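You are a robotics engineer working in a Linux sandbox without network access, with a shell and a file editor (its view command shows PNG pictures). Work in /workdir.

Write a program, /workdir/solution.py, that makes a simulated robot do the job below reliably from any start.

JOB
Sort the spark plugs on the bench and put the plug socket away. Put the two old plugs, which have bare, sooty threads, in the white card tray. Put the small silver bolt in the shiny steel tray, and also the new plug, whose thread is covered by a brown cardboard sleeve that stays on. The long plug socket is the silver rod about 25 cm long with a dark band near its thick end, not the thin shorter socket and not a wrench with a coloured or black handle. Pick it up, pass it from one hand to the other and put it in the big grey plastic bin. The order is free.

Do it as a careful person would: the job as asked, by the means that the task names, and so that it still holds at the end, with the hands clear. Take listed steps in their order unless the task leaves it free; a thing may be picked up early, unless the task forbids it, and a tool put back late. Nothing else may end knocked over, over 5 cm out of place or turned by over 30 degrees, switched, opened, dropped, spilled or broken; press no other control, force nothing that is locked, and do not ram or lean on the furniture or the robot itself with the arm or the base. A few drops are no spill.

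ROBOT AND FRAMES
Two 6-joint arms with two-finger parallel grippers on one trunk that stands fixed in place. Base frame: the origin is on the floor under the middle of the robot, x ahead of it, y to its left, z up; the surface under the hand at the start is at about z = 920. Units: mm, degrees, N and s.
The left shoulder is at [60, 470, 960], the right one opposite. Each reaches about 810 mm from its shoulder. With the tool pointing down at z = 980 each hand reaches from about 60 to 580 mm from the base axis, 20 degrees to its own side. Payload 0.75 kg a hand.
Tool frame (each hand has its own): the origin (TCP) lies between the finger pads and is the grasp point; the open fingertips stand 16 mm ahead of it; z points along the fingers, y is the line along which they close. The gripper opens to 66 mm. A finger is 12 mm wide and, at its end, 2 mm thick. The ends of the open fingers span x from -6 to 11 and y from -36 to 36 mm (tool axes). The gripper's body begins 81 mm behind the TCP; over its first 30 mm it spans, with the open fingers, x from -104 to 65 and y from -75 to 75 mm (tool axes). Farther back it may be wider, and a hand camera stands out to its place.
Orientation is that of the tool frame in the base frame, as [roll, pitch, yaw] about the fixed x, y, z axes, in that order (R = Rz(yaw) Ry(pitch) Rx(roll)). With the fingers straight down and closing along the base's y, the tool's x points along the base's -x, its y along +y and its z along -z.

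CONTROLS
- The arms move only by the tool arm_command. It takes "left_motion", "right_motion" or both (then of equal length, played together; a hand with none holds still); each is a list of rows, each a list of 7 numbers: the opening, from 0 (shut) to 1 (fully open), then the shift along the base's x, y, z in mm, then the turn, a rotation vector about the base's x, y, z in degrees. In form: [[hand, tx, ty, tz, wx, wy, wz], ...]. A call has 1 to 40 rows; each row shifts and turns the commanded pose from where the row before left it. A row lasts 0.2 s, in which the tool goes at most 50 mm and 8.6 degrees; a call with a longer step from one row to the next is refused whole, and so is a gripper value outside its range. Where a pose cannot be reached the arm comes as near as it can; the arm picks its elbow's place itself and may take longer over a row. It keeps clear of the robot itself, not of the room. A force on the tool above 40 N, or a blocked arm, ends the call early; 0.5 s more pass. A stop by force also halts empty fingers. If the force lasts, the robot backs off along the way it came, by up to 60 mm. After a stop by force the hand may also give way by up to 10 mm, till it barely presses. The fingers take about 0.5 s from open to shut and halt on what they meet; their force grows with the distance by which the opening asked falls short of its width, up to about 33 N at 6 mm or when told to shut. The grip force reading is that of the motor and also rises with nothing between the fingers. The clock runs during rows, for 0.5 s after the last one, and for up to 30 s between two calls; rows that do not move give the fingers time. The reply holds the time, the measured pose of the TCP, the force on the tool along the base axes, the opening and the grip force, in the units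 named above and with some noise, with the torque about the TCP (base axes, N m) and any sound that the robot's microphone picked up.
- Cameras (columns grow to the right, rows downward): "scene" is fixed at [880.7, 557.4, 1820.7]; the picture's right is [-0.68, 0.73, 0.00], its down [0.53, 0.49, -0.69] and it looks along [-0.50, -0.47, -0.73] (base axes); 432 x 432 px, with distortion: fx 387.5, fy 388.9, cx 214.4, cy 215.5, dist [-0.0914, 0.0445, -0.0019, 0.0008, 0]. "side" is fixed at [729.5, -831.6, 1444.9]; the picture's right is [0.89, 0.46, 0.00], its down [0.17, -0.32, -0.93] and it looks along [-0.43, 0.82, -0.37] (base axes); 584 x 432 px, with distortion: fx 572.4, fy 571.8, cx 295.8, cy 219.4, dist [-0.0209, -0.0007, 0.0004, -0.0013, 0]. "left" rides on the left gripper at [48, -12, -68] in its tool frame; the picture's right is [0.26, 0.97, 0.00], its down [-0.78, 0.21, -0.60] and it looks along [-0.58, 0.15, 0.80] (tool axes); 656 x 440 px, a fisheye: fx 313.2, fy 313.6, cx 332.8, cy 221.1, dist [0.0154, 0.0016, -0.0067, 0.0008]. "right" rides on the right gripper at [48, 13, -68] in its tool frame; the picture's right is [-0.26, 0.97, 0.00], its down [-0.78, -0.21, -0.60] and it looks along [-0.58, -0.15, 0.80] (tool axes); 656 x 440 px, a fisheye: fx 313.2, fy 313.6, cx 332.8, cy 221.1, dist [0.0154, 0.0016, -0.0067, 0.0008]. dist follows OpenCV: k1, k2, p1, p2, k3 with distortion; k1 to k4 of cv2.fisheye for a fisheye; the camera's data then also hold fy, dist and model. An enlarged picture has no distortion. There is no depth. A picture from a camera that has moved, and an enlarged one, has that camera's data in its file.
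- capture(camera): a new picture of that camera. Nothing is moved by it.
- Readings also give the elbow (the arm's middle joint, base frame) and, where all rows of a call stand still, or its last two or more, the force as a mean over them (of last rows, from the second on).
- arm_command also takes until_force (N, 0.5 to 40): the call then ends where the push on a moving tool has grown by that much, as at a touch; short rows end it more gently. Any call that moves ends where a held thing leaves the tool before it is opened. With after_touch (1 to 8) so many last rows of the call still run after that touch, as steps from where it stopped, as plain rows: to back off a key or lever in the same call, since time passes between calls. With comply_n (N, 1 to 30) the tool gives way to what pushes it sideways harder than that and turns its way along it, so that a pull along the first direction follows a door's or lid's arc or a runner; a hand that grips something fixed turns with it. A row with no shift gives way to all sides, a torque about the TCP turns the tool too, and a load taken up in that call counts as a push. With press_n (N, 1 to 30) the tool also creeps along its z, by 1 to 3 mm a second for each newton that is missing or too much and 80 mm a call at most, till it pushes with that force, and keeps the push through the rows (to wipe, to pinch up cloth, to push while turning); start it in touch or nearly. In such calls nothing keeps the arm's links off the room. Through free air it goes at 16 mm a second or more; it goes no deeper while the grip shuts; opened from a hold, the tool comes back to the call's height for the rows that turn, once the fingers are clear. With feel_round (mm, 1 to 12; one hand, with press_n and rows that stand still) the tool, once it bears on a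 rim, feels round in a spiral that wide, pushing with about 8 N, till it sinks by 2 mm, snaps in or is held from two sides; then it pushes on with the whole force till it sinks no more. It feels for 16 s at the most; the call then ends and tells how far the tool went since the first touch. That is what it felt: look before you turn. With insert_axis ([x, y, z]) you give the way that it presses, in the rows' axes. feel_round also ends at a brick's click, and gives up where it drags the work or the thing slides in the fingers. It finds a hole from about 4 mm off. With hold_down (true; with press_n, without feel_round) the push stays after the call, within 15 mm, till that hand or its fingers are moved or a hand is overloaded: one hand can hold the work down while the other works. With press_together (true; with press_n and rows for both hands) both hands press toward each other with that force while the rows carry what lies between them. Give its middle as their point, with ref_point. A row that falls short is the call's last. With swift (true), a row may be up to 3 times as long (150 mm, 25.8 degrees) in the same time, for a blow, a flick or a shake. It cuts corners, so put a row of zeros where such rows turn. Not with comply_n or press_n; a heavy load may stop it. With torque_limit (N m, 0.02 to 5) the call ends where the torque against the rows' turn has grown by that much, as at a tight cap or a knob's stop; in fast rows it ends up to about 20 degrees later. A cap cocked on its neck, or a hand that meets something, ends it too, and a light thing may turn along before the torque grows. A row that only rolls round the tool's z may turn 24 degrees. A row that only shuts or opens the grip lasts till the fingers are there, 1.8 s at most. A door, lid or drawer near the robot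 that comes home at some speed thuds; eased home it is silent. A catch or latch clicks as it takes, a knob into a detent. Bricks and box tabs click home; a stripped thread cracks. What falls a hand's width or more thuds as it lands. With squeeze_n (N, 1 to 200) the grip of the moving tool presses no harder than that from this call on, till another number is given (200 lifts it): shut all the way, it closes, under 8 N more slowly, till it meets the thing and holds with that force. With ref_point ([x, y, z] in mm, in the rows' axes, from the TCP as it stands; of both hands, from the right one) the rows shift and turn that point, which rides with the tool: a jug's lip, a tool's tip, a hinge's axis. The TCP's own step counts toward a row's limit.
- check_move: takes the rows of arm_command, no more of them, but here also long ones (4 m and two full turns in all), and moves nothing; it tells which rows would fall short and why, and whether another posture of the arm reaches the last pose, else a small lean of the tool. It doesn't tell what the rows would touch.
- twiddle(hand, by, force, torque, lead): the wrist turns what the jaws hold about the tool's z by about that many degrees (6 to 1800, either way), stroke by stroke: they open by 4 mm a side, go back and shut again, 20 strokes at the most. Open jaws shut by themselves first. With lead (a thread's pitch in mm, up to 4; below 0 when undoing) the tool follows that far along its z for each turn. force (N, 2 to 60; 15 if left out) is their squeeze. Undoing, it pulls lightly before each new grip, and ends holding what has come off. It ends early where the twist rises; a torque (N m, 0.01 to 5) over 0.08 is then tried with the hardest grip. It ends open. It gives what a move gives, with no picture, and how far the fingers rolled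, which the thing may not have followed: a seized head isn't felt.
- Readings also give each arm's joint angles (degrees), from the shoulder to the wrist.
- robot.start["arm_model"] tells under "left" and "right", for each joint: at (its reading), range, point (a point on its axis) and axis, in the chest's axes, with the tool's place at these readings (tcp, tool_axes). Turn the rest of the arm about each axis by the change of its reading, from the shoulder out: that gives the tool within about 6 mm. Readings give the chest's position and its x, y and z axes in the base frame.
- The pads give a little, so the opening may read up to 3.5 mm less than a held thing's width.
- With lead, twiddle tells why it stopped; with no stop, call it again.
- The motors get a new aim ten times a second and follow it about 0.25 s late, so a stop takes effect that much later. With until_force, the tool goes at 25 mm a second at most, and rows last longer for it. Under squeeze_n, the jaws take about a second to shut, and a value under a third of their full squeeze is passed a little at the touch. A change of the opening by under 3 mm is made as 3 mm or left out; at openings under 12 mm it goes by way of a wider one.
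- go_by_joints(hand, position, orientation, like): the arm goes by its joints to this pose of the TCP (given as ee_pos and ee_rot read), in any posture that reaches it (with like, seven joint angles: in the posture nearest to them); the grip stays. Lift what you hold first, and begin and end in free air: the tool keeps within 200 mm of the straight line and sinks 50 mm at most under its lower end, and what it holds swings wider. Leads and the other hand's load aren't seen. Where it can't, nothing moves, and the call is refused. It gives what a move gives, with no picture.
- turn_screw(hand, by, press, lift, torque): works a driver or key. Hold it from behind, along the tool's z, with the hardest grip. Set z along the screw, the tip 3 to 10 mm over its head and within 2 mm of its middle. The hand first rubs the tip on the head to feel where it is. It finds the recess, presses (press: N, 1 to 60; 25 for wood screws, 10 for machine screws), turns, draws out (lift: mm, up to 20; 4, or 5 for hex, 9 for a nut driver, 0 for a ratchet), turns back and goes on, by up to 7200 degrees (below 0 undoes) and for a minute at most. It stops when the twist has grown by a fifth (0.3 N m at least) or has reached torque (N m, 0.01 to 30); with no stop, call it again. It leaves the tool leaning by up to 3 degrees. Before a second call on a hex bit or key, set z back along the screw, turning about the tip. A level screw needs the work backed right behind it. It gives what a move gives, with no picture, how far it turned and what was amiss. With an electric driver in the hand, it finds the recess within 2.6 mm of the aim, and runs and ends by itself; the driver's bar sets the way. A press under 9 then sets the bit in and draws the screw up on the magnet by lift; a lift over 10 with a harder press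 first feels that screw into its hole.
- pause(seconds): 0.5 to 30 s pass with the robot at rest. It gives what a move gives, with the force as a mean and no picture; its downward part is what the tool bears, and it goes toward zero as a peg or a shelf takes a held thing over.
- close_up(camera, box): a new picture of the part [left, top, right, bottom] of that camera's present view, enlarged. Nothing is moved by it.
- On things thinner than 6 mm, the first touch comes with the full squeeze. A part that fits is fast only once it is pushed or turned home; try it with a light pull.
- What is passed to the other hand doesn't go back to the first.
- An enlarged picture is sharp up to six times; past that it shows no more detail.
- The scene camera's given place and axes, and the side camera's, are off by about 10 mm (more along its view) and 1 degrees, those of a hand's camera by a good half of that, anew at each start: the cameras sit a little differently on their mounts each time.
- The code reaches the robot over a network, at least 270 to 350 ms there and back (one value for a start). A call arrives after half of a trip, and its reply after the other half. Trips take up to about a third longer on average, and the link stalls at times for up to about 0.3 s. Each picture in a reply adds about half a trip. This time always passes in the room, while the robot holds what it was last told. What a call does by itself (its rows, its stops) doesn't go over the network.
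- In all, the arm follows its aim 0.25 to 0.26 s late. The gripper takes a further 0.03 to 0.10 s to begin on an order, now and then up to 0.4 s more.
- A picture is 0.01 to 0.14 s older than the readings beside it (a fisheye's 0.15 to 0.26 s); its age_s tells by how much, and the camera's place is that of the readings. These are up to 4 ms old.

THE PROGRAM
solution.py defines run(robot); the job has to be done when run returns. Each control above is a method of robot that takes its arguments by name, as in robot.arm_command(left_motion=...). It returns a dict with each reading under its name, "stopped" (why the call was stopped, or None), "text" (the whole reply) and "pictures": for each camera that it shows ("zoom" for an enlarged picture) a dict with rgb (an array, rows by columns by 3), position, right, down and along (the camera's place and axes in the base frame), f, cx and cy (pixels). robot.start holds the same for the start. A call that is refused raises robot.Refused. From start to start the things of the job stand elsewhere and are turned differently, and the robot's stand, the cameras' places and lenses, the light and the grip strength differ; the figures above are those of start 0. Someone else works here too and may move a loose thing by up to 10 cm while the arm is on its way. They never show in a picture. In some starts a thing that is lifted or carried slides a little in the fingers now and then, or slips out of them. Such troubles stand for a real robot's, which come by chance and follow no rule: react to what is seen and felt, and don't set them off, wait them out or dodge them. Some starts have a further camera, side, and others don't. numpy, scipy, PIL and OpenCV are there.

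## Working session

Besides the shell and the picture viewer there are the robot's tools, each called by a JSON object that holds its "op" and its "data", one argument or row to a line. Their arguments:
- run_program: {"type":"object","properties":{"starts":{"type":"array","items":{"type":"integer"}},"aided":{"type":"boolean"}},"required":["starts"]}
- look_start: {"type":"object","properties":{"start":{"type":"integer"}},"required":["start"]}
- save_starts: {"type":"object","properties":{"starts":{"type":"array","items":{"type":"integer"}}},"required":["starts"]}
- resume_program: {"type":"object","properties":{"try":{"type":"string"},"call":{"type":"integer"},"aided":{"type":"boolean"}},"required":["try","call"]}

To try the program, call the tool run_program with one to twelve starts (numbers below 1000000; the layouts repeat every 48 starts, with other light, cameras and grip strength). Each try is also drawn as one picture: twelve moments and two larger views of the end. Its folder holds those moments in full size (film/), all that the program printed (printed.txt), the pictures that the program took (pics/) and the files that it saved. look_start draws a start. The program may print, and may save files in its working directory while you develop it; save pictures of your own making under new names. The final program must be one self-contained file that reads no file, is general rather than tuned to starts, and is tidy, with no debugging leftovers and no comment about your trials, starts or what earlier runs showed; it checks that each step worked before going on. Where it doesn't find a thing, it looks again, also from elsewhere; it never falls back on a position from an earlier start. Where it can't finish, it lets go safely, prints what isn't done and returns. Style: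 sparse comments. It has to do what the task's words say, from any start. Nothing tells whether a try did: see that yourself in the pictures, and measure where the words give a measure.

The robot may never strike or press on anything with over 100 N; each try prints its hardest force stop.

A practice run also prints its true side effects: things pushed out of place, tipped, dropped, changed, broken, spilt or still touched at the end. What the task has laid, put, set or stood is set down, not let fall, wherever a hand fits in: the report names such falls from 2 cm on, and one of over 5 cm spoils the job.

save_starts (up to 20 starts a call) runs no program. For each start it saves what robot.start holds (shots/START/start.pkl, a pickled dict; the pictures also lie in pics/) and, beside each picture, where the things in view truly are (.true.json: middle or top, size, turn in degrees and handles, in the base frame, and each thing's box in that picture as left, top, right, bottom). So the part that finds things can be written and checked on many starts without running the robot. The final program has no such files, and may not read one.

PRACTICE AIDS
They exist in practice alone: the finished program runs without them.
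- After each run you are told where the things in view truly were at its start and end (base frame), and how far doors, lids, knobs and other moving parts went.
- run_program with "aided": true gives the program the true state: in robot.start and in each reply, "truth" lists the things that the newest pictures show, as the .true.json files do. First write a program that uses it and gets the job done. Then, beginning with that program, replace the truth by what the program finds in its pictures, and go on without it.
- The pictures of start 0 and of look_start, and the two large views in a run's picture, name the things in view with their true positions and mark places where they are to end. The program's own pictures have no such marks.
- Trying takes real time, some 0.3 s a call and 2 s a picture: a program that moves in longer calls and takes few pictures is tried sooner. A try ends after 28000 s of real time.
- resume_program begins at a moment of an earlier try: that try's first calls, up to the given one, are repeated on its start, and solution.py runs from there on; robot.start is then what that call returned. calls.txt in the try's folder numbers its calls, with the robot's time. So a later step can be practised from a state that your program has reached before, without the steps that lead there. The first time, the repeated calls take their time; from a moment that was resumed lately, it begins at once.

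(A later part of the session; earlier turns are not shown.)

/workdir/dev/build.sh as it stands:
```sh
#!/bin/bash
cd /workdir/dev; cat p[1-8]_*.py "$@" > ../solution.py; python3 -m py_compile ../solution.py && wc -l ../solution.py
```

```bash
cd /workdir/dev; wc -l p*.py dbg.py build.sh; cat p1_geometry.py p2_camera.py
```

```text
  131 p1_geometry.py
  292 p2_camera.py
  239 p3_things.py
  317 p4_plan.py
  113 p5_arm.py
  127 p6_sight.py
  226 p7_job.py
   80 dbg.py
    2 build.sh
 1527 total
"""Sorts the spark plugs and the bolt into their trays, hands the plug socket over and lays it in the bin.

Units are mm and degrees; poses are 4 x 4 matrices in the base frame unless a name says otherwise.
"""
import collections
import copy
import itertools

import cv2
import numpy as np
from scipy.spatial import cKDTree
from scipy.spatial.transform import Rotation

BENCH = 920.0
UP = np.array([0.0, 0.0, 1.0])
SIDE = {'left': 1.0, 'right': -1.0}
OTHER = {'left': 'right', 'right': 'left'}
SHOULDER = {hand: np.array([60.0, 470.0 * side, 960.0]) for hand, side in SIDE.items()}
UPPER_ARM, FOREARM, WRIST = np.array([60.0, 0.0, 300.0]), 300.0, 200.0
JOINT_LOW = np.array([-120.0, -95.0, 28.0, -160.0, 10.0, -166.0])
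JOINT_HIGH = np.array([120.0, 65.0, 168.0, 160.0, 120.0, 166.0])
FULL_OPEN = 66.0
PAD = np.array([3.0, 0.0, 16.0])  # midway between the fingertips, in the tool frame


class Trouble(Exception):
    """A step didn't work out."""


class Stopped(Trouble):
    """A move ended early."""


# ---------------------------------------------------------------- geometry

def turn(axis, angle):
    """Rotation matrices about the coordinate axis 0, 1 or 2."""
    a = np.radians(angle)
    i, j = (axis + 1) % 3, (axis + 2) % 3
    R = np.zeros(np.shape(a) + (3, 3))
    R[..., axis, axis] = 1
    R[..., i, i] = R[..., j, j] = np.cos(a)
    R[..., j, i], R[..., i, j] = np.sin(a), -np.sin(a)
    return R


def pose(R=np.eye(3), p=(0, 0, 0)):
    T = np.zeros(np.broadcast_shapes(np.shape(R)[:-2], np.shape(p)[:-1]) + (4, 4))
    T[..., :3, :3], T[..., :3, 3], T[..., 3, 3] = R, p, 1
    return T


def inverse(T):
    R = np.swapaxes(T[..., :3, :3], -1, -2)
    return pose(R, -(R @ T[..., :3, 3:])[..., 0])


def carry(T, points):
    return np.asarray(points, float) @ np.swapaxes(T[..., :3, :3], -1, -2) + T[..., None, :3, 3]


def shifted(T, step):
    return pose(T[..., :3, :3], T[..., :3, 3] + step)


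def spin(vector):
    return Rotation.from_rotvec(vector, degrees=True).as_matrix()


def nudged(T, change):
    """T shifted by change[:3] and turned about its own origin by change[3:]."""
    return pose(spin(change[..., 3:]) @ T[..., :3, :3], T[..., :3, 3] + change[..., :3])


def between(A, B):
    """The shift and rotation vector that lead from A to B."""
    twist = Rotation.from_matrix(B[:3, :3] @ A[:3, :3].T).as_rotvec(degrees=True)
    return np.r_[B[:3, 3] - A[:3, 3], twist]


def length(v):
    return np.linalg.norm(v, axis=-1)


def ramp(value, low, high):
    return np.clip((value - low) / (high - low), 0, 1)


def forward(q):
    """The tool's pose and the elbow's place, relative to the shoulder."""
    heading = turn(2, q[..., 0])
    elbow = heading @ turn(1, q[..., 1]) @ UPPER_ARM
    fore = heading @ turn(1, q[..., 1] + q[..., 2])
    R = fore @ turn(2, q[..., 3]) @ turn(1, q[..., 4]) @ turn(2, q[..., 5])
    return pose(R, elbow + FOREARM * fore[..., 2] + WRIST * R[..., 2]), elbow


def backward(T):
    """Joint angles for a tool pose relative to the shoulder; where it is too far, the elbow is out of range."""
    w = T[..., :3, 3] - WRIST * T[..., :3, 2]
    a, b, d = length(UPPER_ARM), FOREARM, length(w)
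    heading = np.degrees(np.arctan2(w[..., 1], w[..., 0]))
    slope = np.arctan2(length(w[..., :2]), w[..., 2])
    upper = slope - np.arccos(np.clip((a * a + d * d - b * b) / (2 * a * d), -1, 1))
    fore = np.degrees(slope + np.arccos(np.clip((b * b + d * d - a * a) / (2 * b * d), -1, 1)))
    shoulder = np.degrees(upper - np.arctan2(UPPER_ARM[0], UPPER_ARM[2]))
    M = turn(1, -fore) @ turn(2, -heading) @ T[..., :3, :3]
    wrist = np.degrees([np.arctan2(M[..., 1, 2], M[..., 0, 2]), np.arccos(np.clip(M[..., 2, 2], -1, 1)),
                        np.arctan2(M[..., 2, 1], -M[..., 2, 0])])
    return np.stack([heading, shoulder, fore - shoulder - 0.3 * np.maximum(d - a - b, 0), *wrist], -1)


def joint_room(q):
    return np.minimum(q - JOINT_LOW, JOINT_HIGH - q).min(-1)


def evolve(score, seeds, spread, rng, rounds=10, brood=30, shrink=0.08):
    """Improves each seed by a narrowing random search; returns them with their scores, best first."""
    X = np.array(seeds, float)
    for k in np.geomspace(1, shrink, rounds):
        Y = X[:, None] + rng.normal(size=(len(X), brood, X.shape[1])) * spread * k
        Y[:, 0] = X
        marks = score(Y.reshape(-1, X.shape[1])).reshape(len(X), brood)
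        X, best = Y[np.arange(len(X)), marks.argmax(1)], marks.max(1)
    order = np.argsort(-best)
    return X[order], best[order]


def in_batches(function, X, size=3000):
    return np.concatenate([function(X[i:i + size]) for i in range(0, len(X), size)])


# ---------------------------------------------------------------- pictures

def blur(image, sigma):
    return cv2.GaussianBlur(image, (0, 0), sigma)


def shrunk(mask, size):
    return cv2.erode(mask.astype(np.uint8), np.ones((size, size))) > 0


def stated_pose(picture):
    axes = np.stack([picture['right'], picture['down'], picture['along']], 1)
    return pose(Rotation.from_matrix(axes).as_matrix(), picture['position'])


def project(picture, eye, points):
    d = (np.asarray(points, float) - eye[:3, 3]) @ eye[:3, :3]
    x, y, z = d[..., 0], d[..., 1], d[..., 2]
    k = picture.get('dist')
    if picture.get('model') == 'fisheye':
        r = np.hypot(x, y) + 1e-9
        angle = np.arctan2(r, z)
        t = np.minimum(angle ** 2, 1.7)
        gain = angle * (1 + t * (k[0] + t * (k[1] + t * (k[2] + t * k[3])))) / r
        u, v = x * gain, y * gain
    else:
        u, v = x / np.maximum(z, 1), y / np.maximum(z, 1)
        if k is not None:
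            t = np.minimum(u * u + v * v, 1)
            gain = 1 + t * (k[0] + t * (k[1] + t * k[4]))
            u, v = (u * gain + 2 * k[2] * u * v + k[3] * (t + 2 * u * u),
                    v * gain + 2 * k[3] * u * v + k[2] * (t + 2 * v * v))
    pixels = np.stack([picture['f'] * u + picture['cx'], picture.get('fy', picture['f']) * v + picture['cy']], -1)
    return np.clip(pixels, -2e4, 2e4).astype(np.float32)


def stitch(tiles):
    """One large picture out of close-ups of a fixed camera."""
    f = float(np.median([t['f'] for t in tiles]))
    corners = np.array([(np.array([[0, 0], t['rgb'].shape[1::-1]]) - [t['cx'], t['cy']]) * f / t['f'] for t in tiles])
    low = corners.min((0, 1))
    size = tuple(int(n) for n in corners.max((0, 1)) - low)
    total = np.zeros(size[::-1] + (4,), np.float32)
    for tile, (corner, _) in zip(tiles, corners):
        layer = np.dstack([tile['rgb'], np.ones(tile['rgb'].shape[:2])]).astype(np.float32)
        total += cv2.warpAffine(layer, np.c_[np.eye(2) * f / tile['f'], corner - low], size)
    rgb = (total[..., :3] / np.maximum(total[..., 3:], 1e-3)).astype(np.uint8)
    return {'rgb': rgb, 'f': f, 'cx': -low[0], 'cy': -low[1], 'covered': total[..., 3] > 0.5}


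class Grid:
    """A rectangle of the bench, sampled with rows along x and columns along y."""

    def __init__(self, low, high, step):
        self.low, self.step = np.array(low, float), step
        axes = [np.arange(a, b, step) for a, b in zip(low, high)]
        self.xy = np.stack(np.meshgrid(*axes, indexing='ij'), -1)

    def points(self, height=0.0):
        return np.dstack([self.xy, np.full(self.xy.shape[:2], BENCH + height)])

    def read(self, layer, xy):
        index = ((xy - self.low) / self.step).astype(np.float32)
        return cv2.remap(layer, index[..., 1], index[..., 0], cv2.INTER_LINEAR, borderMode=cv2.BORDER_REPLICATE)


class View:
    """A picture with its camera's pose, as brightness, yellowness and redness relative to the bench's wood."""

    def __init__(self, picture, eye, hidden=()):
        self.picture, self.eye = picture, eye
        rgb = np.log(blur(picture['rgb'].astype(np.float32), 0.7) + 6)
        rows, columns = np.indices(rgb.shape[:2])
        self.seen = np.array(picture.get('covered', rows >= 0), np.uint8)
        if picture.get('model') == 'fisheye':
            self.seen[np.hypot(columns - picture['cx'], rows - picture['cy']) > 1.04 * picture['f']] = 0
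        self.seen = self.around(hidden)
        light, yellow, red = rgb.mean(-1), rgb[..., 0] - rgb[..., 2], rgb[..., 0] - rgb[..., 1]
        woody = (self.seen > 0) & (yellow > 0.15) & (red > -0.02) & (red < 0.65 * yellow) & (light > 3.9)
        if woody.sum() < 500:
            woody = rows >= 0
        for _ in range(2):
            tone = [np.median(layer[woody][::5]) for layer in (light, yellow, red)]
            woody &= yellow >= min(0.7 * tone[1], tone[1])
        scale = max(tone[1], 0.25)
        off_hue = red - tone[2] - (yellow - tone[1]) * tone[2] / scale
        self.colour = np.dstack([light - tone[0], (yellow - tone[1]) / scale, off_hue]).astype(np.float32)

    def around(self, parts):
        seen = self.seen.copy()
        for part in parts:
            ahead = part[(part - self.eye[:3, 3]) @ self.eye[:3, 2] > 3]
            if len(ahead) > 2:
                cv2.fillConvexPoly(seen, cv2.convexHull(self.pixels(ahead).astype(np.int32)), 0)
        return seen

    def without(self, parts):
        """The same view, blind where these convex parts show."""
        view = copy.copy(self)
        view.seen = self.around(parts)
        return view

    def pixels(self, points):
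        return project(self.picture, self.eye, points)

    def flat(self, grid, height=0.0, coarsest=4.5):
        """The picture laid on a level plane; its fourth layer tells what was seen."""
        points = grid.points(height)
        pixels = self.pixels(points)
        colour, seen = (cv2.remap(layer, pixels, None, cv2.INTER_LINEAR) for layer in (self.colour, self.seen))
        ray = points - self.eye[:3, 3]
        return np.dstack([colour, seen * ((ray ** 2).sum(-1) < -coarsest * self.picture['f'] * ray[..., 2])])


def wood_of(sheet):
    """How much each spot looks like bare bench, from 0 to 1."""
    light, yellow, off_hue = sheet[..., 0], sheet[..., 1], sheet[..., 2]
    return (ramp(yellow, -0.6, -0.35) * ramp(light, -1.3, -0.9) * ramp(abs(off_hue), 0.16, 0.09)
            * ramp(yellow, 1.3, 0.9))


def grain_of(sheet, mask):
    """The wood's pattern as slopes along x and y, each scaled to its local strength."""
    weight = mask.astype(np.float32)

    def mean(layer, sigma):
        return blur(layer * weight, sigma) / (blur(weight, sigma) + 1e-4)

    pattern = mean(sheet[..., 0], 1.5) - mean(sheet[..., 0], 8)
    slopes = [g / np.sqrt(mean(g * g, 10) + 1e-6) for g in np.gradient(pattern)]
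    return np.dstack(slopes) * shrunk(mask, 3)[..., None]


def ground_shift(points, centre):
    """How points laid on the bench move as the camera at centre shifts and turns."""
    ray = points - centre
    slide = np.zeros((len(points), 2, 3))
    slide[:, 0, 0] = slide[:, 1, 1] = 1
    slide[:, :, 2] = -ray[:, :2] / ray[:, 2:]
    return np.concatenate([slide, np.radians(np.cross(ray[:, None], slide))], 2)


def match_grain(view, chart, spread, rng):
    """Corrects a view's pose till its wood grain lies on the chart's; returns the fit and the points that share in it."""
    ahead = view.eye[:2, 3] + 130 * view.eye[:2, 2]
    grid = Grid(ahead - 340, ahead + 340, 2.0)
    points = grid.points()

    def bare(sheet):
        return shrunk((wood_of(sheet) > 0.7) & (sheet[..., 3] > 0.99), 5)

    known = chart.flat(grid)
    known_bare, half = bare(known), 12
    known_grain = grain_of(known, known_bare)
    for reach in (int(10 + 7 * spread[3]), 7):
        sheet = view.flat(grid)
        mask = bare(sheet)
        grain, padded = grain_of(sheet, mask), np.pad(known_grain, ((reach, reach), (reach, reach), (0, 0)))
        starts = range(0, len(mask) - 2 * half, 16)
        cells = [(i, j) for i in starts for j in starts if mask[i:i + 2 * half, j:j + 2 * half].mean() > 0.35]
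        if len(cells) < 5:
            return 0.0, None
        size = 2 * (half + reach)
        fits = np.array([cv2.matchTemplate(padded[i:i + size, j:j + size], grain[i:i + 2 * half, j:j + 2 * half],
                                           cv2.TM_CCORR) for i, j in cells]) / (8 * half ** 2)
        fits = np.pad(fits, ((0, 0), (1, 1), (1, 1)))
        shift = ground_shift(np.array([points[i + half, j + half] for i, j in cells]), view.eye[:3, 3]) / grid.step

        def score(X):
            index = np.rint(X @ shift.reshape(-1, 6).T).astype(int).reshape(len(X), -1, 2) + reach + 1
            index = np.clip(index, 0, 2 * reach + 2)
            return fits[np.arange(len(cells)), index[..., 0], index[..., 1]].sum(1) - 0.05 * length(X / spread) ** 2

        seeds = rng.normal(size=(20000, 6)) * spread
        seeds = seeds[np.argsort(-in_batches(score, seeds))[:60]]
        view.eye = nudged(view.eye, evolve(score, seeds, spread / 2, rng, 14, 40)[0][0])
        spread = np.array([3, 3, 3, 0.7, 0.7, 0.7])
    for _ in range(4):
        sheet = view.flat(grid)
        mask = bare(sheet) & known_bare
        a, b = grain_of(sheet, mask), grain_of(known, mask)
        mask = shrunk(mask, 5)
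        if mask.sum() < 1500:
            return 0.0, None
        slopes = np.stack([g[mask] for g in np.gradient((a + b) / 2, grid.step, axis=(0, 1))], -1)
        A = (slopes @ ground_shift(points[mask], view.eye[:3, 3])).reshape(-1, 6)
        miss = (a - b)[mask].ravel()
        weighted = A.T / (1 + miss ** 2)
        view.eye = nudged(view.eye, 1.4 * np.linalg.solve(weighted @ A + np.eye(6), weighted @ miss))
    return min(np.corrcoef(a[mask][:, k], b[mask][:, k])[0, 1] for k in (0, 1)), points[mask]


# ---------------------------------------------------------------- calibration

def finger_edges():
    """Points on the outline of the open fingers' ends as the hand camera sees it, and the outline's direction."""
    points, ways = [], []
    for side in (1, -1):
        for a, b, count in (((-1.9, 33, 16), (-16.4, 36.9, -25), 10), ((7.9, 33, 16), (-1.9, 33, 16), 4),
                            ((13.5, 47.1, -12), (7.9, 35, 16), 8)):
            a, b = np.multiply(a, (1, side, 1)), np.multiply(b, (1, side, 1))
            points += list(np.linspace(a, b, count + 2)[1:-1])
            ways += [(b - a) * side / length(b - a)] * count
    return np.array(points), np.array(ways)


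class Rig:
    """Where the hands and cameras truly are: their errors are fitted to all pictures matched so far."""
    SCENE_SPREAD = [10, 10, 10, 1, 1, 1]
    # joint zeros, the shoulder's place and turn, the camera's place and turn about the fingertips
    ARM_SPREAD = [0.7, 0.7, 0.7, 2, 2, 2, 2, 2, 2, 0.3, 0.3, 0.3, 0.6, 0.6, 1, 0.5, 0.5, 0.5]
    SPREAD = np.array(SCENE_SPREAD + 2 * ARM_SPREAD)

    def __init__(self, scene_picture):
        self.stated = stated_pose(scene_picture)
        self.errors = np.zeros(len(self.SPREAD))
        self.matches = {hand: [] for hand in SIDE}
        self.mounts = {}
        for hand, s in SIDE.items():
            axes = [[0.256 * s, -0.7756, -0.577], [0.9667, 0.2054 * s, 0.1528 * s], [0, -0.5968, 0.8024]]
            self.mounts[hand] = pose(Rotation.from_matrix(axes).as_matrix(), [47.6, -12.5 * s, -68.1])

    def arm_errors(self, hand, errors=None):
        errors = self.errors if errors is None else errors
        return errors[6:24] if hand == 'left' else errors[24:]

    def scene(self, errors=None):
        return nudged(self.stated, (self.errors if errors is None else errors)[:6])

    def base(self, hand, errors=None):
        return nudged(pose(p=SHOULDER[hand]), self.arm_errors(hand, errors)[6:12])

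    def tool(self, hand, q, errors=None):
        return self.base(hand, errors) @ forward(q + self.arm_errors(hand, errors)[:6])[0]

    def elbow(self, hand, q):
        return forward(q)[1] + SHOULDER[hand]

    def joints(self, hand, T):
        return backward(inverse(self.base(hand)) @ T) - self.arm_errors(hand)[:6]

    def eye(self, hand, q, errors=None):
        play = nudged(pose(p=PAD), self.arm_errors(hand, errors)[12:]) @ pose(p=-PAD)
        return self.tool(hand, q, errors) @ play @ self.mounts[hand]

    def fit_mount(self, hand, pictures, rng):
        """Finds the camera's place on the hand from the outline of the open fingers; tells how well it shows."""
        light = blur(np.log(np.max([p['rgb'].mean(-1) for p in pictures], 0) + 10).astype(np.float32), 1.0)
        points, ways = finger_edges()

        def contrast(X, gap):
            u, ahead = (project(pictures[0], self.mounts[hand], p - X[:, None]) for p in (points, points + ways))
            normal = (ahead - u)[..., ::-1] * np.float32([-gap, gap]) / length(ahead - u)[..., None]
            outer, inner = (cv2.remap(light, v[..., 0], v[..., 1], cv2.INTER_LINEAR) for v in (u + normal, u - normal))
            return np.clip(np.exp(outer) - np.exp(inner), -30, 25 * gap).mean(1) / (25 * gap)

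        seeds = rng.normal(size=(6000, 3)) * [6, 5, 9]
        seeds = seeds[np.argsort(-contrast(seeds, 5))[:10]]
        seeds, marks = evolve(lambda X: contrast(X, 3), seeds, np.array([1.5, 1.5, 2.5]), rng)
        found = evolve(lambda X: contrast(X, 1.2), seeds[:3], np.array([0.6, 0.6, 1.0]), rng)[0][0]
        if marks[0] > 0.45:
            self.mounts[hand] = shifted(self.mounts[hand], found)
        return marks[0]

    def misses(self, hand, errors):
        q, from_hand, from_scene, slack = (np.array(column) for column in zip(*self.matches[hand]))

        def on_bench(eye, rays):
            centre = eye[..., None, :3, 3]
            rays = carry(eye, rays) - centre
            return centre[..., :2] + rays[..., :2] * (BENCH - centre[..., 2:]) / rays[..., 2:]

        return (on_bench(self.eye(hand, q, errors), from_hand) - on_bench(self.scene(errors), from_scene)) / slack

    def learn(self, hand, q, eye, scene, points, rng):
        """Takes in that the cameras at eye and scene both saw these bench points."""
        points = points[rng.choice(len(points), 16)]
        ray = points - eye[:3, 3]
        slack = 1.5 + 0.004 * length(ray) ** 2 / -ray[:, 2]
        self.matches[hand].append((q, carry(inverse(eye), points), carry(inverse(scene), points), slack[:, None]))

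        def misses(errors):
            return np.concatenate([self.misses(h, errors).reshape(-1, 32) for h in SIDE if self.matches[h]])

        for _ in range(3):
            now = misses(self.errors)
            slopes = np.array([misses(self.errors + 0.01 * step) - now for step in np.diag(self.SPREAD)]) / 0.01
            trust = 1 / np.sqrt(1 + (now ** 2).mean(1, keepdims=True))
            A, b = (slopes * trust).reshape(len(slopes), -1), (now * trust).ravel()
            self.errors -= self.SPREAD * np.linalg.solve(A @ A.T + np.eye(len(A)), A @ b + self.errors / self.SPREAD)
```

```bash
cd /workdir/dev; cat p3_things.py
```

```text
# ---------------------------------------------------------------- shapes of the robot

def loft(near, far, spacing=17):
    """Points on the skin of a body between two rectangles (z, x0, x1, y0, y1) of the tool frame."""
    near, far = np.array(near, float), np.array(far, float)
    levels = np.linspace(near, far, int(np.ceil(abs(far[0] - near[0]) / spacing)) + 1)
    points = []
    for i, (z, x0, x1, y0, y1) in enumerate(levels):
        xs, ys = (np.linspace(a, b, int(np.ceil(abs(b - a) / spacing)) + 1) for a, b in ((x0, x1), (y0, y1)))
        points += [(x, y, z) for x in xs for y in ys if i == 0 or x in (x0, x1) or y in (y0, y1)]
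    return np.array(points)


FINGER = [loft((16, -2, 8, 0, 2), (-12, -12, 15, 2, 15), 10), loft((-12, -12, 15, 2, 15), (-38, -29, 26, 2, 27), 14),
          loft((-48, -29, 26, 2, 27), (-73, -22, 17, 2, 25))]
BODY = [loft((-73, -22, 17, -76, 76), (-102, -26, 21, -76, 76)),
        loft((-99, -42, 28, -55, 55), (-103, -42, 28, -55, 55), 24),
        loft((-66, 46, 58, -24, 24), (-92, 38, 65, -24, 24)),
        loft((-92, -110, -95, -25, 25), (-114, -120, -62, -25, 25)),
        loft((-125, -100, 12, -25, 25), (-140, -72, 25, -32, 32), 24),
        loft((-165, -42, 32, -36, 36), (-218, -32, 32, -36, 36), 24)]


def fingers(opening):
    return [(part + [0, opening / 2, 0]) * [1, side, 1] for part in FINGER for side in (1, -1)]


def block(T, half):
    return carry(T, np.array([(x, y, z) for x in (-1, 1) for y in (-1, 1) for z in (-1, 1)]) * half)


def arm_parts(hand, tool, elbow, opening):
    """Convex pieces that cover one arm."""
    cube = block(pose(), 36)
    wrist = tool[:3, 3] - WRIST * tool[:3, 2]
    links = [(SHOULDER[hand] - 60 * UP, elbow), (elbow, wrist)]
    return ([carry(tool, part) for part in fingers(opening) + BODY]
            + [np.concatenate([cube + a, cube + b]) for a, b in links])


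# ---------------------------------------------------------------- what the things look like

def strip(start, end, offsets, step=4):
    return np.array([(s, d, 90) for s in np.arange(start, end + 0.1, step) for d in offsets], float)


def flanks(start, end, offset, step=6):
    return strip(start, end, (-offset, offset), step)


def outline(half_x, half_y, corner=8, step=10):
    """Points (x, y, direction of the normal) on a rectangle's sides."""
    xs, ys = (np.linspace(corner - h, h - corner, int(2 * h / step)) for h in (half_x, half_y))
    return np.array([(x, s * half_y, 90) for x in xs for s in (-1, 1)] + [(s * half_x, y, 0) for y in ys for s in (-1, 1)])


def plug_marks(look, start, end):
    z = [7]
    return [('white', z, strip(-35, -11, (-2, 2)), 1), ('wood', z, strip(-7, 12, (-3, 0, 3)), -1),
            ('wood', z, strip(-43, -39, [0]), -0.3), (look, z, strip(start, end, (-3, 3)), 2),
            (look, z, flanks(start, end, 15), -0.7), (look, z, strip(-35, -11, [0]), -0.5),
            ('wood', z, np.r_[flanks(-42, -14, 10), flanks(-6, 42, 14)], 1), ('wood', z, strip(-54, 54, [0], 108), 0.4),
            ('edge', z, np.r_[flanks(-36, -10, 6), flanks(-5, 42, 8)], 1)]


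def tray_marks(half_x, half_y, height, corner):
    top = [height]
    return [('grey', top, np.r_[outline(half_x - 5, half_y - 5, corner), outline(half_x - 25, half_y - 25)], 1),
            ('wood', [0, height], outline(half_x + 6, half_y + 6, corner), 1),
            ('edge', top, outline(half_x - 1, half_y - 1, corner), 1.5)]


def bin_marks():
    rim = outline(116, 73.5)
    front = rim[:, 0] == 116
    notch = rim[front & (abs(rim[:, 1]) < 55)]
    return [('grey', [69, 125], np.r_[outline(109, 67, step=16), outline(80, 40, step=24)], 1),
            ('grey', [0], outline(109, 67, step=16), 1),
            ('wood', [0, 125], outline(126, 83, step=16), 1), ('edge', [125], rim[~front], 2),
            ('edge', [125], notch, -0.6), ('edge', [69], notch, 0.6), ('edge', [125], notch * [-1, 1, 1], 0.5)]


class Kind:
    """size is half the length and half the width; marks are (look, heights, points, weight) in the thing's frame."""

    def __init__(self, name, size, height, marks, sure, home=None, hold=None):
        self.name, self.size, self.height, self.marks = name, np.array(size, float), height, marks
        self.sure, self.home, self.hold, self.opening = sure, home, hold, 2 * size[1] + 19
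        self.coarsest = min(4.5, 0.4 * size[1])


WHITE_TRAY = Kind('white tray', (70, 45), 30, tray_marks(70, 45, 30, 6) + [
    ('dark', [30], outline(64, 39), -0.5), ('white', [0, 30], outline(50, 28), 0.3)], 0.74)
STEEL_TRAY = Kind('steel tray', (75, 55), 25, tray_marks(75, 55, 25, 16), 0.76)
BIN = Kind('bin', (117.5, 75), 125, bin_marks(), 0.45)
OLD_PLUG = Kind('old plug', (46, 7.5), 7.5, plug_marks('dark', 24, 40), 0.75, WHITE_TRAY, (-28, -2, 28, 10))
NEW_PLUG = Kind('new plug', (47, 7.5), 7.5, plug_marks('card', 18, 44), 0.72, STEEL_TRAY, (-28, -4, 0, 10))
BOLT = Kind('bolt', (14, 4), 4.5, [
    ('grey', [5], np.r_[strip(-11, 11, [0], 2), flanks(-11, -8, 2.5, 3)], 2), ('dark', [5], strip(-11, 11, [0]), -0.5),
    ('wood', [5], np.r_[flanks(-4, 14, 7.5, 3), flanks(-14, -6, 11, 4)], 1.2),
    ('wood', [5], strip(-19, 19, (-3, 3), 38), 0.8), ('clear', [5], outline(22, 15, 1, 2.5), 1.3),
    ('edge', [5], flanks(-3, 12, 3.5, 3), 0.7)], 0.78, STEEL_TRAY, (-8, -5, -2, 3))
SOCKET = Kind('plug socket', (125, 8), 9, [
    ('grey', [9], np.r_[strip(-115, 2, (-2, 2), 9), strip(68, 118, (-4, 4), 10)], 1.5),
    ('dark', [9], strip(14, 54, (-3, 3), 5), 1.2), ('dark', [9], np.r_[strip(-40, 0, [0], 8), strip(72, 112, [0], 8)], -0.7),
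    ('wood', [9], np.r_[flanks(-95, 0, 13, 12), flanks(12, 120, 18, 12)], 1),
    ('wood', [9], strip(-136, 136, (-4, 4), 272), 0.6),
    ('edge', [9], np.r_[flanks(-98, 4, 6.5, 10), flanks(14, 120, 9.5, 10)], 1)], 0.66, BIN, (-60, 10, 75, 22))
WANTED = [BIN, WHITE_TRAY, STEEL_TRAY, SOCKET, NEW_PLUG, OLD_PLUG, OLD_PLUG, BOLT]


class Thing:
    def __init__(self, kind, place, score=1.0):
        self.kind, self.place, self.score = kind, np.array(place, float), score
        self.within, self.awaits = None, 0

    @property
    def axis(self):
        return shifted(self.frame, (self.kind.height + (2 if self.within else 0)) * UP)

    @property
    def frame(self):
        return pose(turn(2, self.place[2]), [*self.place[:2], BENCH])

    def outside(self, xy):
        """How far points lie outside the footprint; below zero within it."""
        x, y, c, s = np.float32([*self.place[:2], *self.frame[:2, 0]])
        dx, dy = xy[..., 0] - x, xy[..., 1] - y
        return np.maximum(abs(c * dx + s * dy) - float(self.kind.size[0]), abs(c * dy - s * dx) - float(self.kind.size[1]))

    def hull(self, margin=0):
        middle = self.kind.height if self.kind.home else self.kind.height / 2
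        return block(shifted(self.frame, middle * UP), np.r_[self.kind.size, middle] + margin)

    def walls(self):
        x, y, z = *self.kind.size, self.kind.height / 2
        return [block(self.frame @ pose(p=(a * x, b * y, z)), (1 if a else x, 1 if b else y, z))
                for a, b in ((1, 0), (-1, 0), (0, 1), (0, -1))]


class Evidence:
    """What several views together show on level planes over a grid, each look rated from -1 to 1."""

    def __init__(self, views, grid, coarsest):
        self.views, self.grid, self.coarsest, self.planes = views, grid, coarsest, {}

    def plane(self, height):
        if height not in self.planes:
            total, seen = 0, 0
            for view in self.views:
                sheet = view.flat(self.grid, height, self.coarsest)
                weight = shrunk(sheet[..., 3] > 0.9, 3)[..., None].astype(np.float32)
                total, seen = total + weight * self.looks(sheet), seen + weight
            layers = blur(total / np.maximum(seen, 1), 0.9)
            self.planes[height] = dict(zip(('wood', 'grey', 'white', 'dark', 'card', 'edge0', 'edge45'),
                                           cv2.split(layers)), seen=np.minimum(seen[..., 0], 1))
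        return self.planes[height]

    def looks(self, sheet):
        light, yellow = sheet[..., 0], sheet[..., 1]
        wood = wood_of(sheet)
        plain = ramp(yellow, -0.3, -0.6)
        grey = np.maximum(plain, ramp(light, -0.9, -1.3)) * ramp(yellow, -3.8, -3)
        around = blur(yellow * wood, 25 / self.grid.step) / (blur(wood, 25 / self.grid.step) + 0.05)
        card = ramp(yellow - around, 0.1, 0.33) * ramp(light, -0.75, -0.45) * ramp(abs(sheet[..., 2]), 0.25, 0.15)
        classes = [wood * (1 - 0.5 * card), grey, plain * ramp(light, -0.25, 0.1), ramp(light, -0.6, -1.2), card]
        gx, gy = np.gradient(blur(np.dstack([light, 0.35 * np.clip(yellow, -2, 0.8)]), 0.8), axis=(0, 1))
        xx, yy, xy = (gx * gx).sum(-1), (gy * gy).sum(-1), (gx * gy).sum(-1)
        strength = xx + yy + 0.05 ** 2
        return np.dstack([2 * c - 1 for c in classes] + [(xx - yy) / strength, 2 * xy / strength]).astype(np.float32)

    def rate(self, marks, places, coverage=False):
        angle = np.radians(places[:, 2:3])
        c, s = np.cos(angle), np.sin(angle)
        total = 0
        for look, heights, points, weight in marks:
            x, y = points[:, 0], points[:, 1]
            xy = np.stack([places[:, 0:1] + c * x - s * y, places[:, 1:2] + s * x + c * y], -1)
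            if coverage:
                value, weight = self.grid.read(self.plane(heights[-1])['seen'], xy), abs(weight)
            elif look == 'edge':
                plane, twice = self.plane(heights[0]), 2 * (angle + np.radians(points[:, 2]))
                value = self.grid.read(plane['edge0'], xy) * np.cos(twice) + self.grid.read(plane['edge45'], xy) * np.sin(twice)
            elif look == 'clear':
                value = np.sort(self.grid.read(self.plane(heights[0])['wood'], xy), 1)[:, :2]
            else:
                value = np.max([self.grid.read(self.plane(z)[look], xy) for z in heights], 0)
            total = total + weight * value.mean(1)
        return total / sum(abs(mark[3]) for mark in marks)


def spot(kind, views, low, high, rng, marks=None, count=3):
    """The likeliest places of a kind of thing with its middle between low and high, best first."""
    marks = marks or kind.marks
    reach = length(kind.size)
    step = 3.5 if kind.home is None else 1.5
    coarse = Evidence(views, Grid(np.subtract(low, reach + 15), np.add(high, reach + 15), step), kind.coarsest)
    plane = coarse.plane(marks[0][1][-1])
    xy = Grid(low, high, 2 * step).xy
    usable = coarse.grid.read(plane['wood'], xy) < 0.3
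    near_wood = coarse.grid.read(blur(np.maximum(plane['wood'], 0), 60 / step), xy)
    if marks is kind.marks:
        usable &= near_wood > 0.08
    angles = np.arange(0, 360 if kind.home or kind is BIN else 180, min(3.4 * step / np.radians(reach), 15))
    seeds = np.array(np.broadcast_arrays(xy[usable][:, None, 0], xy[usable][:, None, 1], angles)).reshape(3, -1).T
    if not len(seeds):
        return []
    for thinning, kept in ((5, 6000), (1, 600)):
        sparse = [(look, z, points[::thinning], weight) for look, z, points, weight in marks]
        seeds = seeds[np.argsort(-in_batches(lambda X: coarse.rate(sparse, X), seeds))[:kept]]
    spread = np.array([1.5 * step, 1.5 * step, 1.5 * step / np.radians(reach)])
    seeds = evolve(lambda X: coarse.rate(marks, X), apart(seeds, 8 * count, 10, 20), spread, rng)[0]
    found = [settle(kind, views, [seed, seed + [0, 0, 180]], step, rng, marks)[0]
             for seed in apart(seeds, count + 2, 15, 360)]
    found.sort(key=lambda thing: -thing.score)
    return [t for i, t in enumerate(found) if all(u.outside(t.place[:2]) > 3 for u in found[:i])][:count]


def settle(kind, views, seeds, spread, rng, marks=None):
    """The thing that fits best near some places, and how much of it the views show."""
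    marks, reach, seeds = marks or kind.marks, length(kind.size), np.array(seeds)
    grid = Grid(seeds[:, :2].min(0) - reach - 30, seeds[:, :2].max(0) + reach + 30, 0.8 if kind.home else 1.2)
    evidence = Evidence(views, grid, kind.coarsest)
    spread = spread * np.array([1, 1, 1 / np.radians(reach)])
    best, score = evolve(lambda X: evidence.rate(marks, X), np.repeat(seeds, 3, 0), spread, rng, 14, shrink=0.05)
    shown = evidence.rate(marks, best[:1], True)[0]
    return Thing(kind, best[0], score[0] / max(shown, 0.65)), shown


def apart(places, count, distance, angle):
    """The first places that differ from each other by a distance or an angle."""
    kept = places[:1]
    for place in places[1:]:
        if len(kept) < count and ((length(kept[:, :2] - place[:2]) > distance)
                                  | (abs((kept[:, 2] - place[2] + 180) % 360 - 180) > angle)).all():
            kept = np.vstack([kept, place])
    return kept
```

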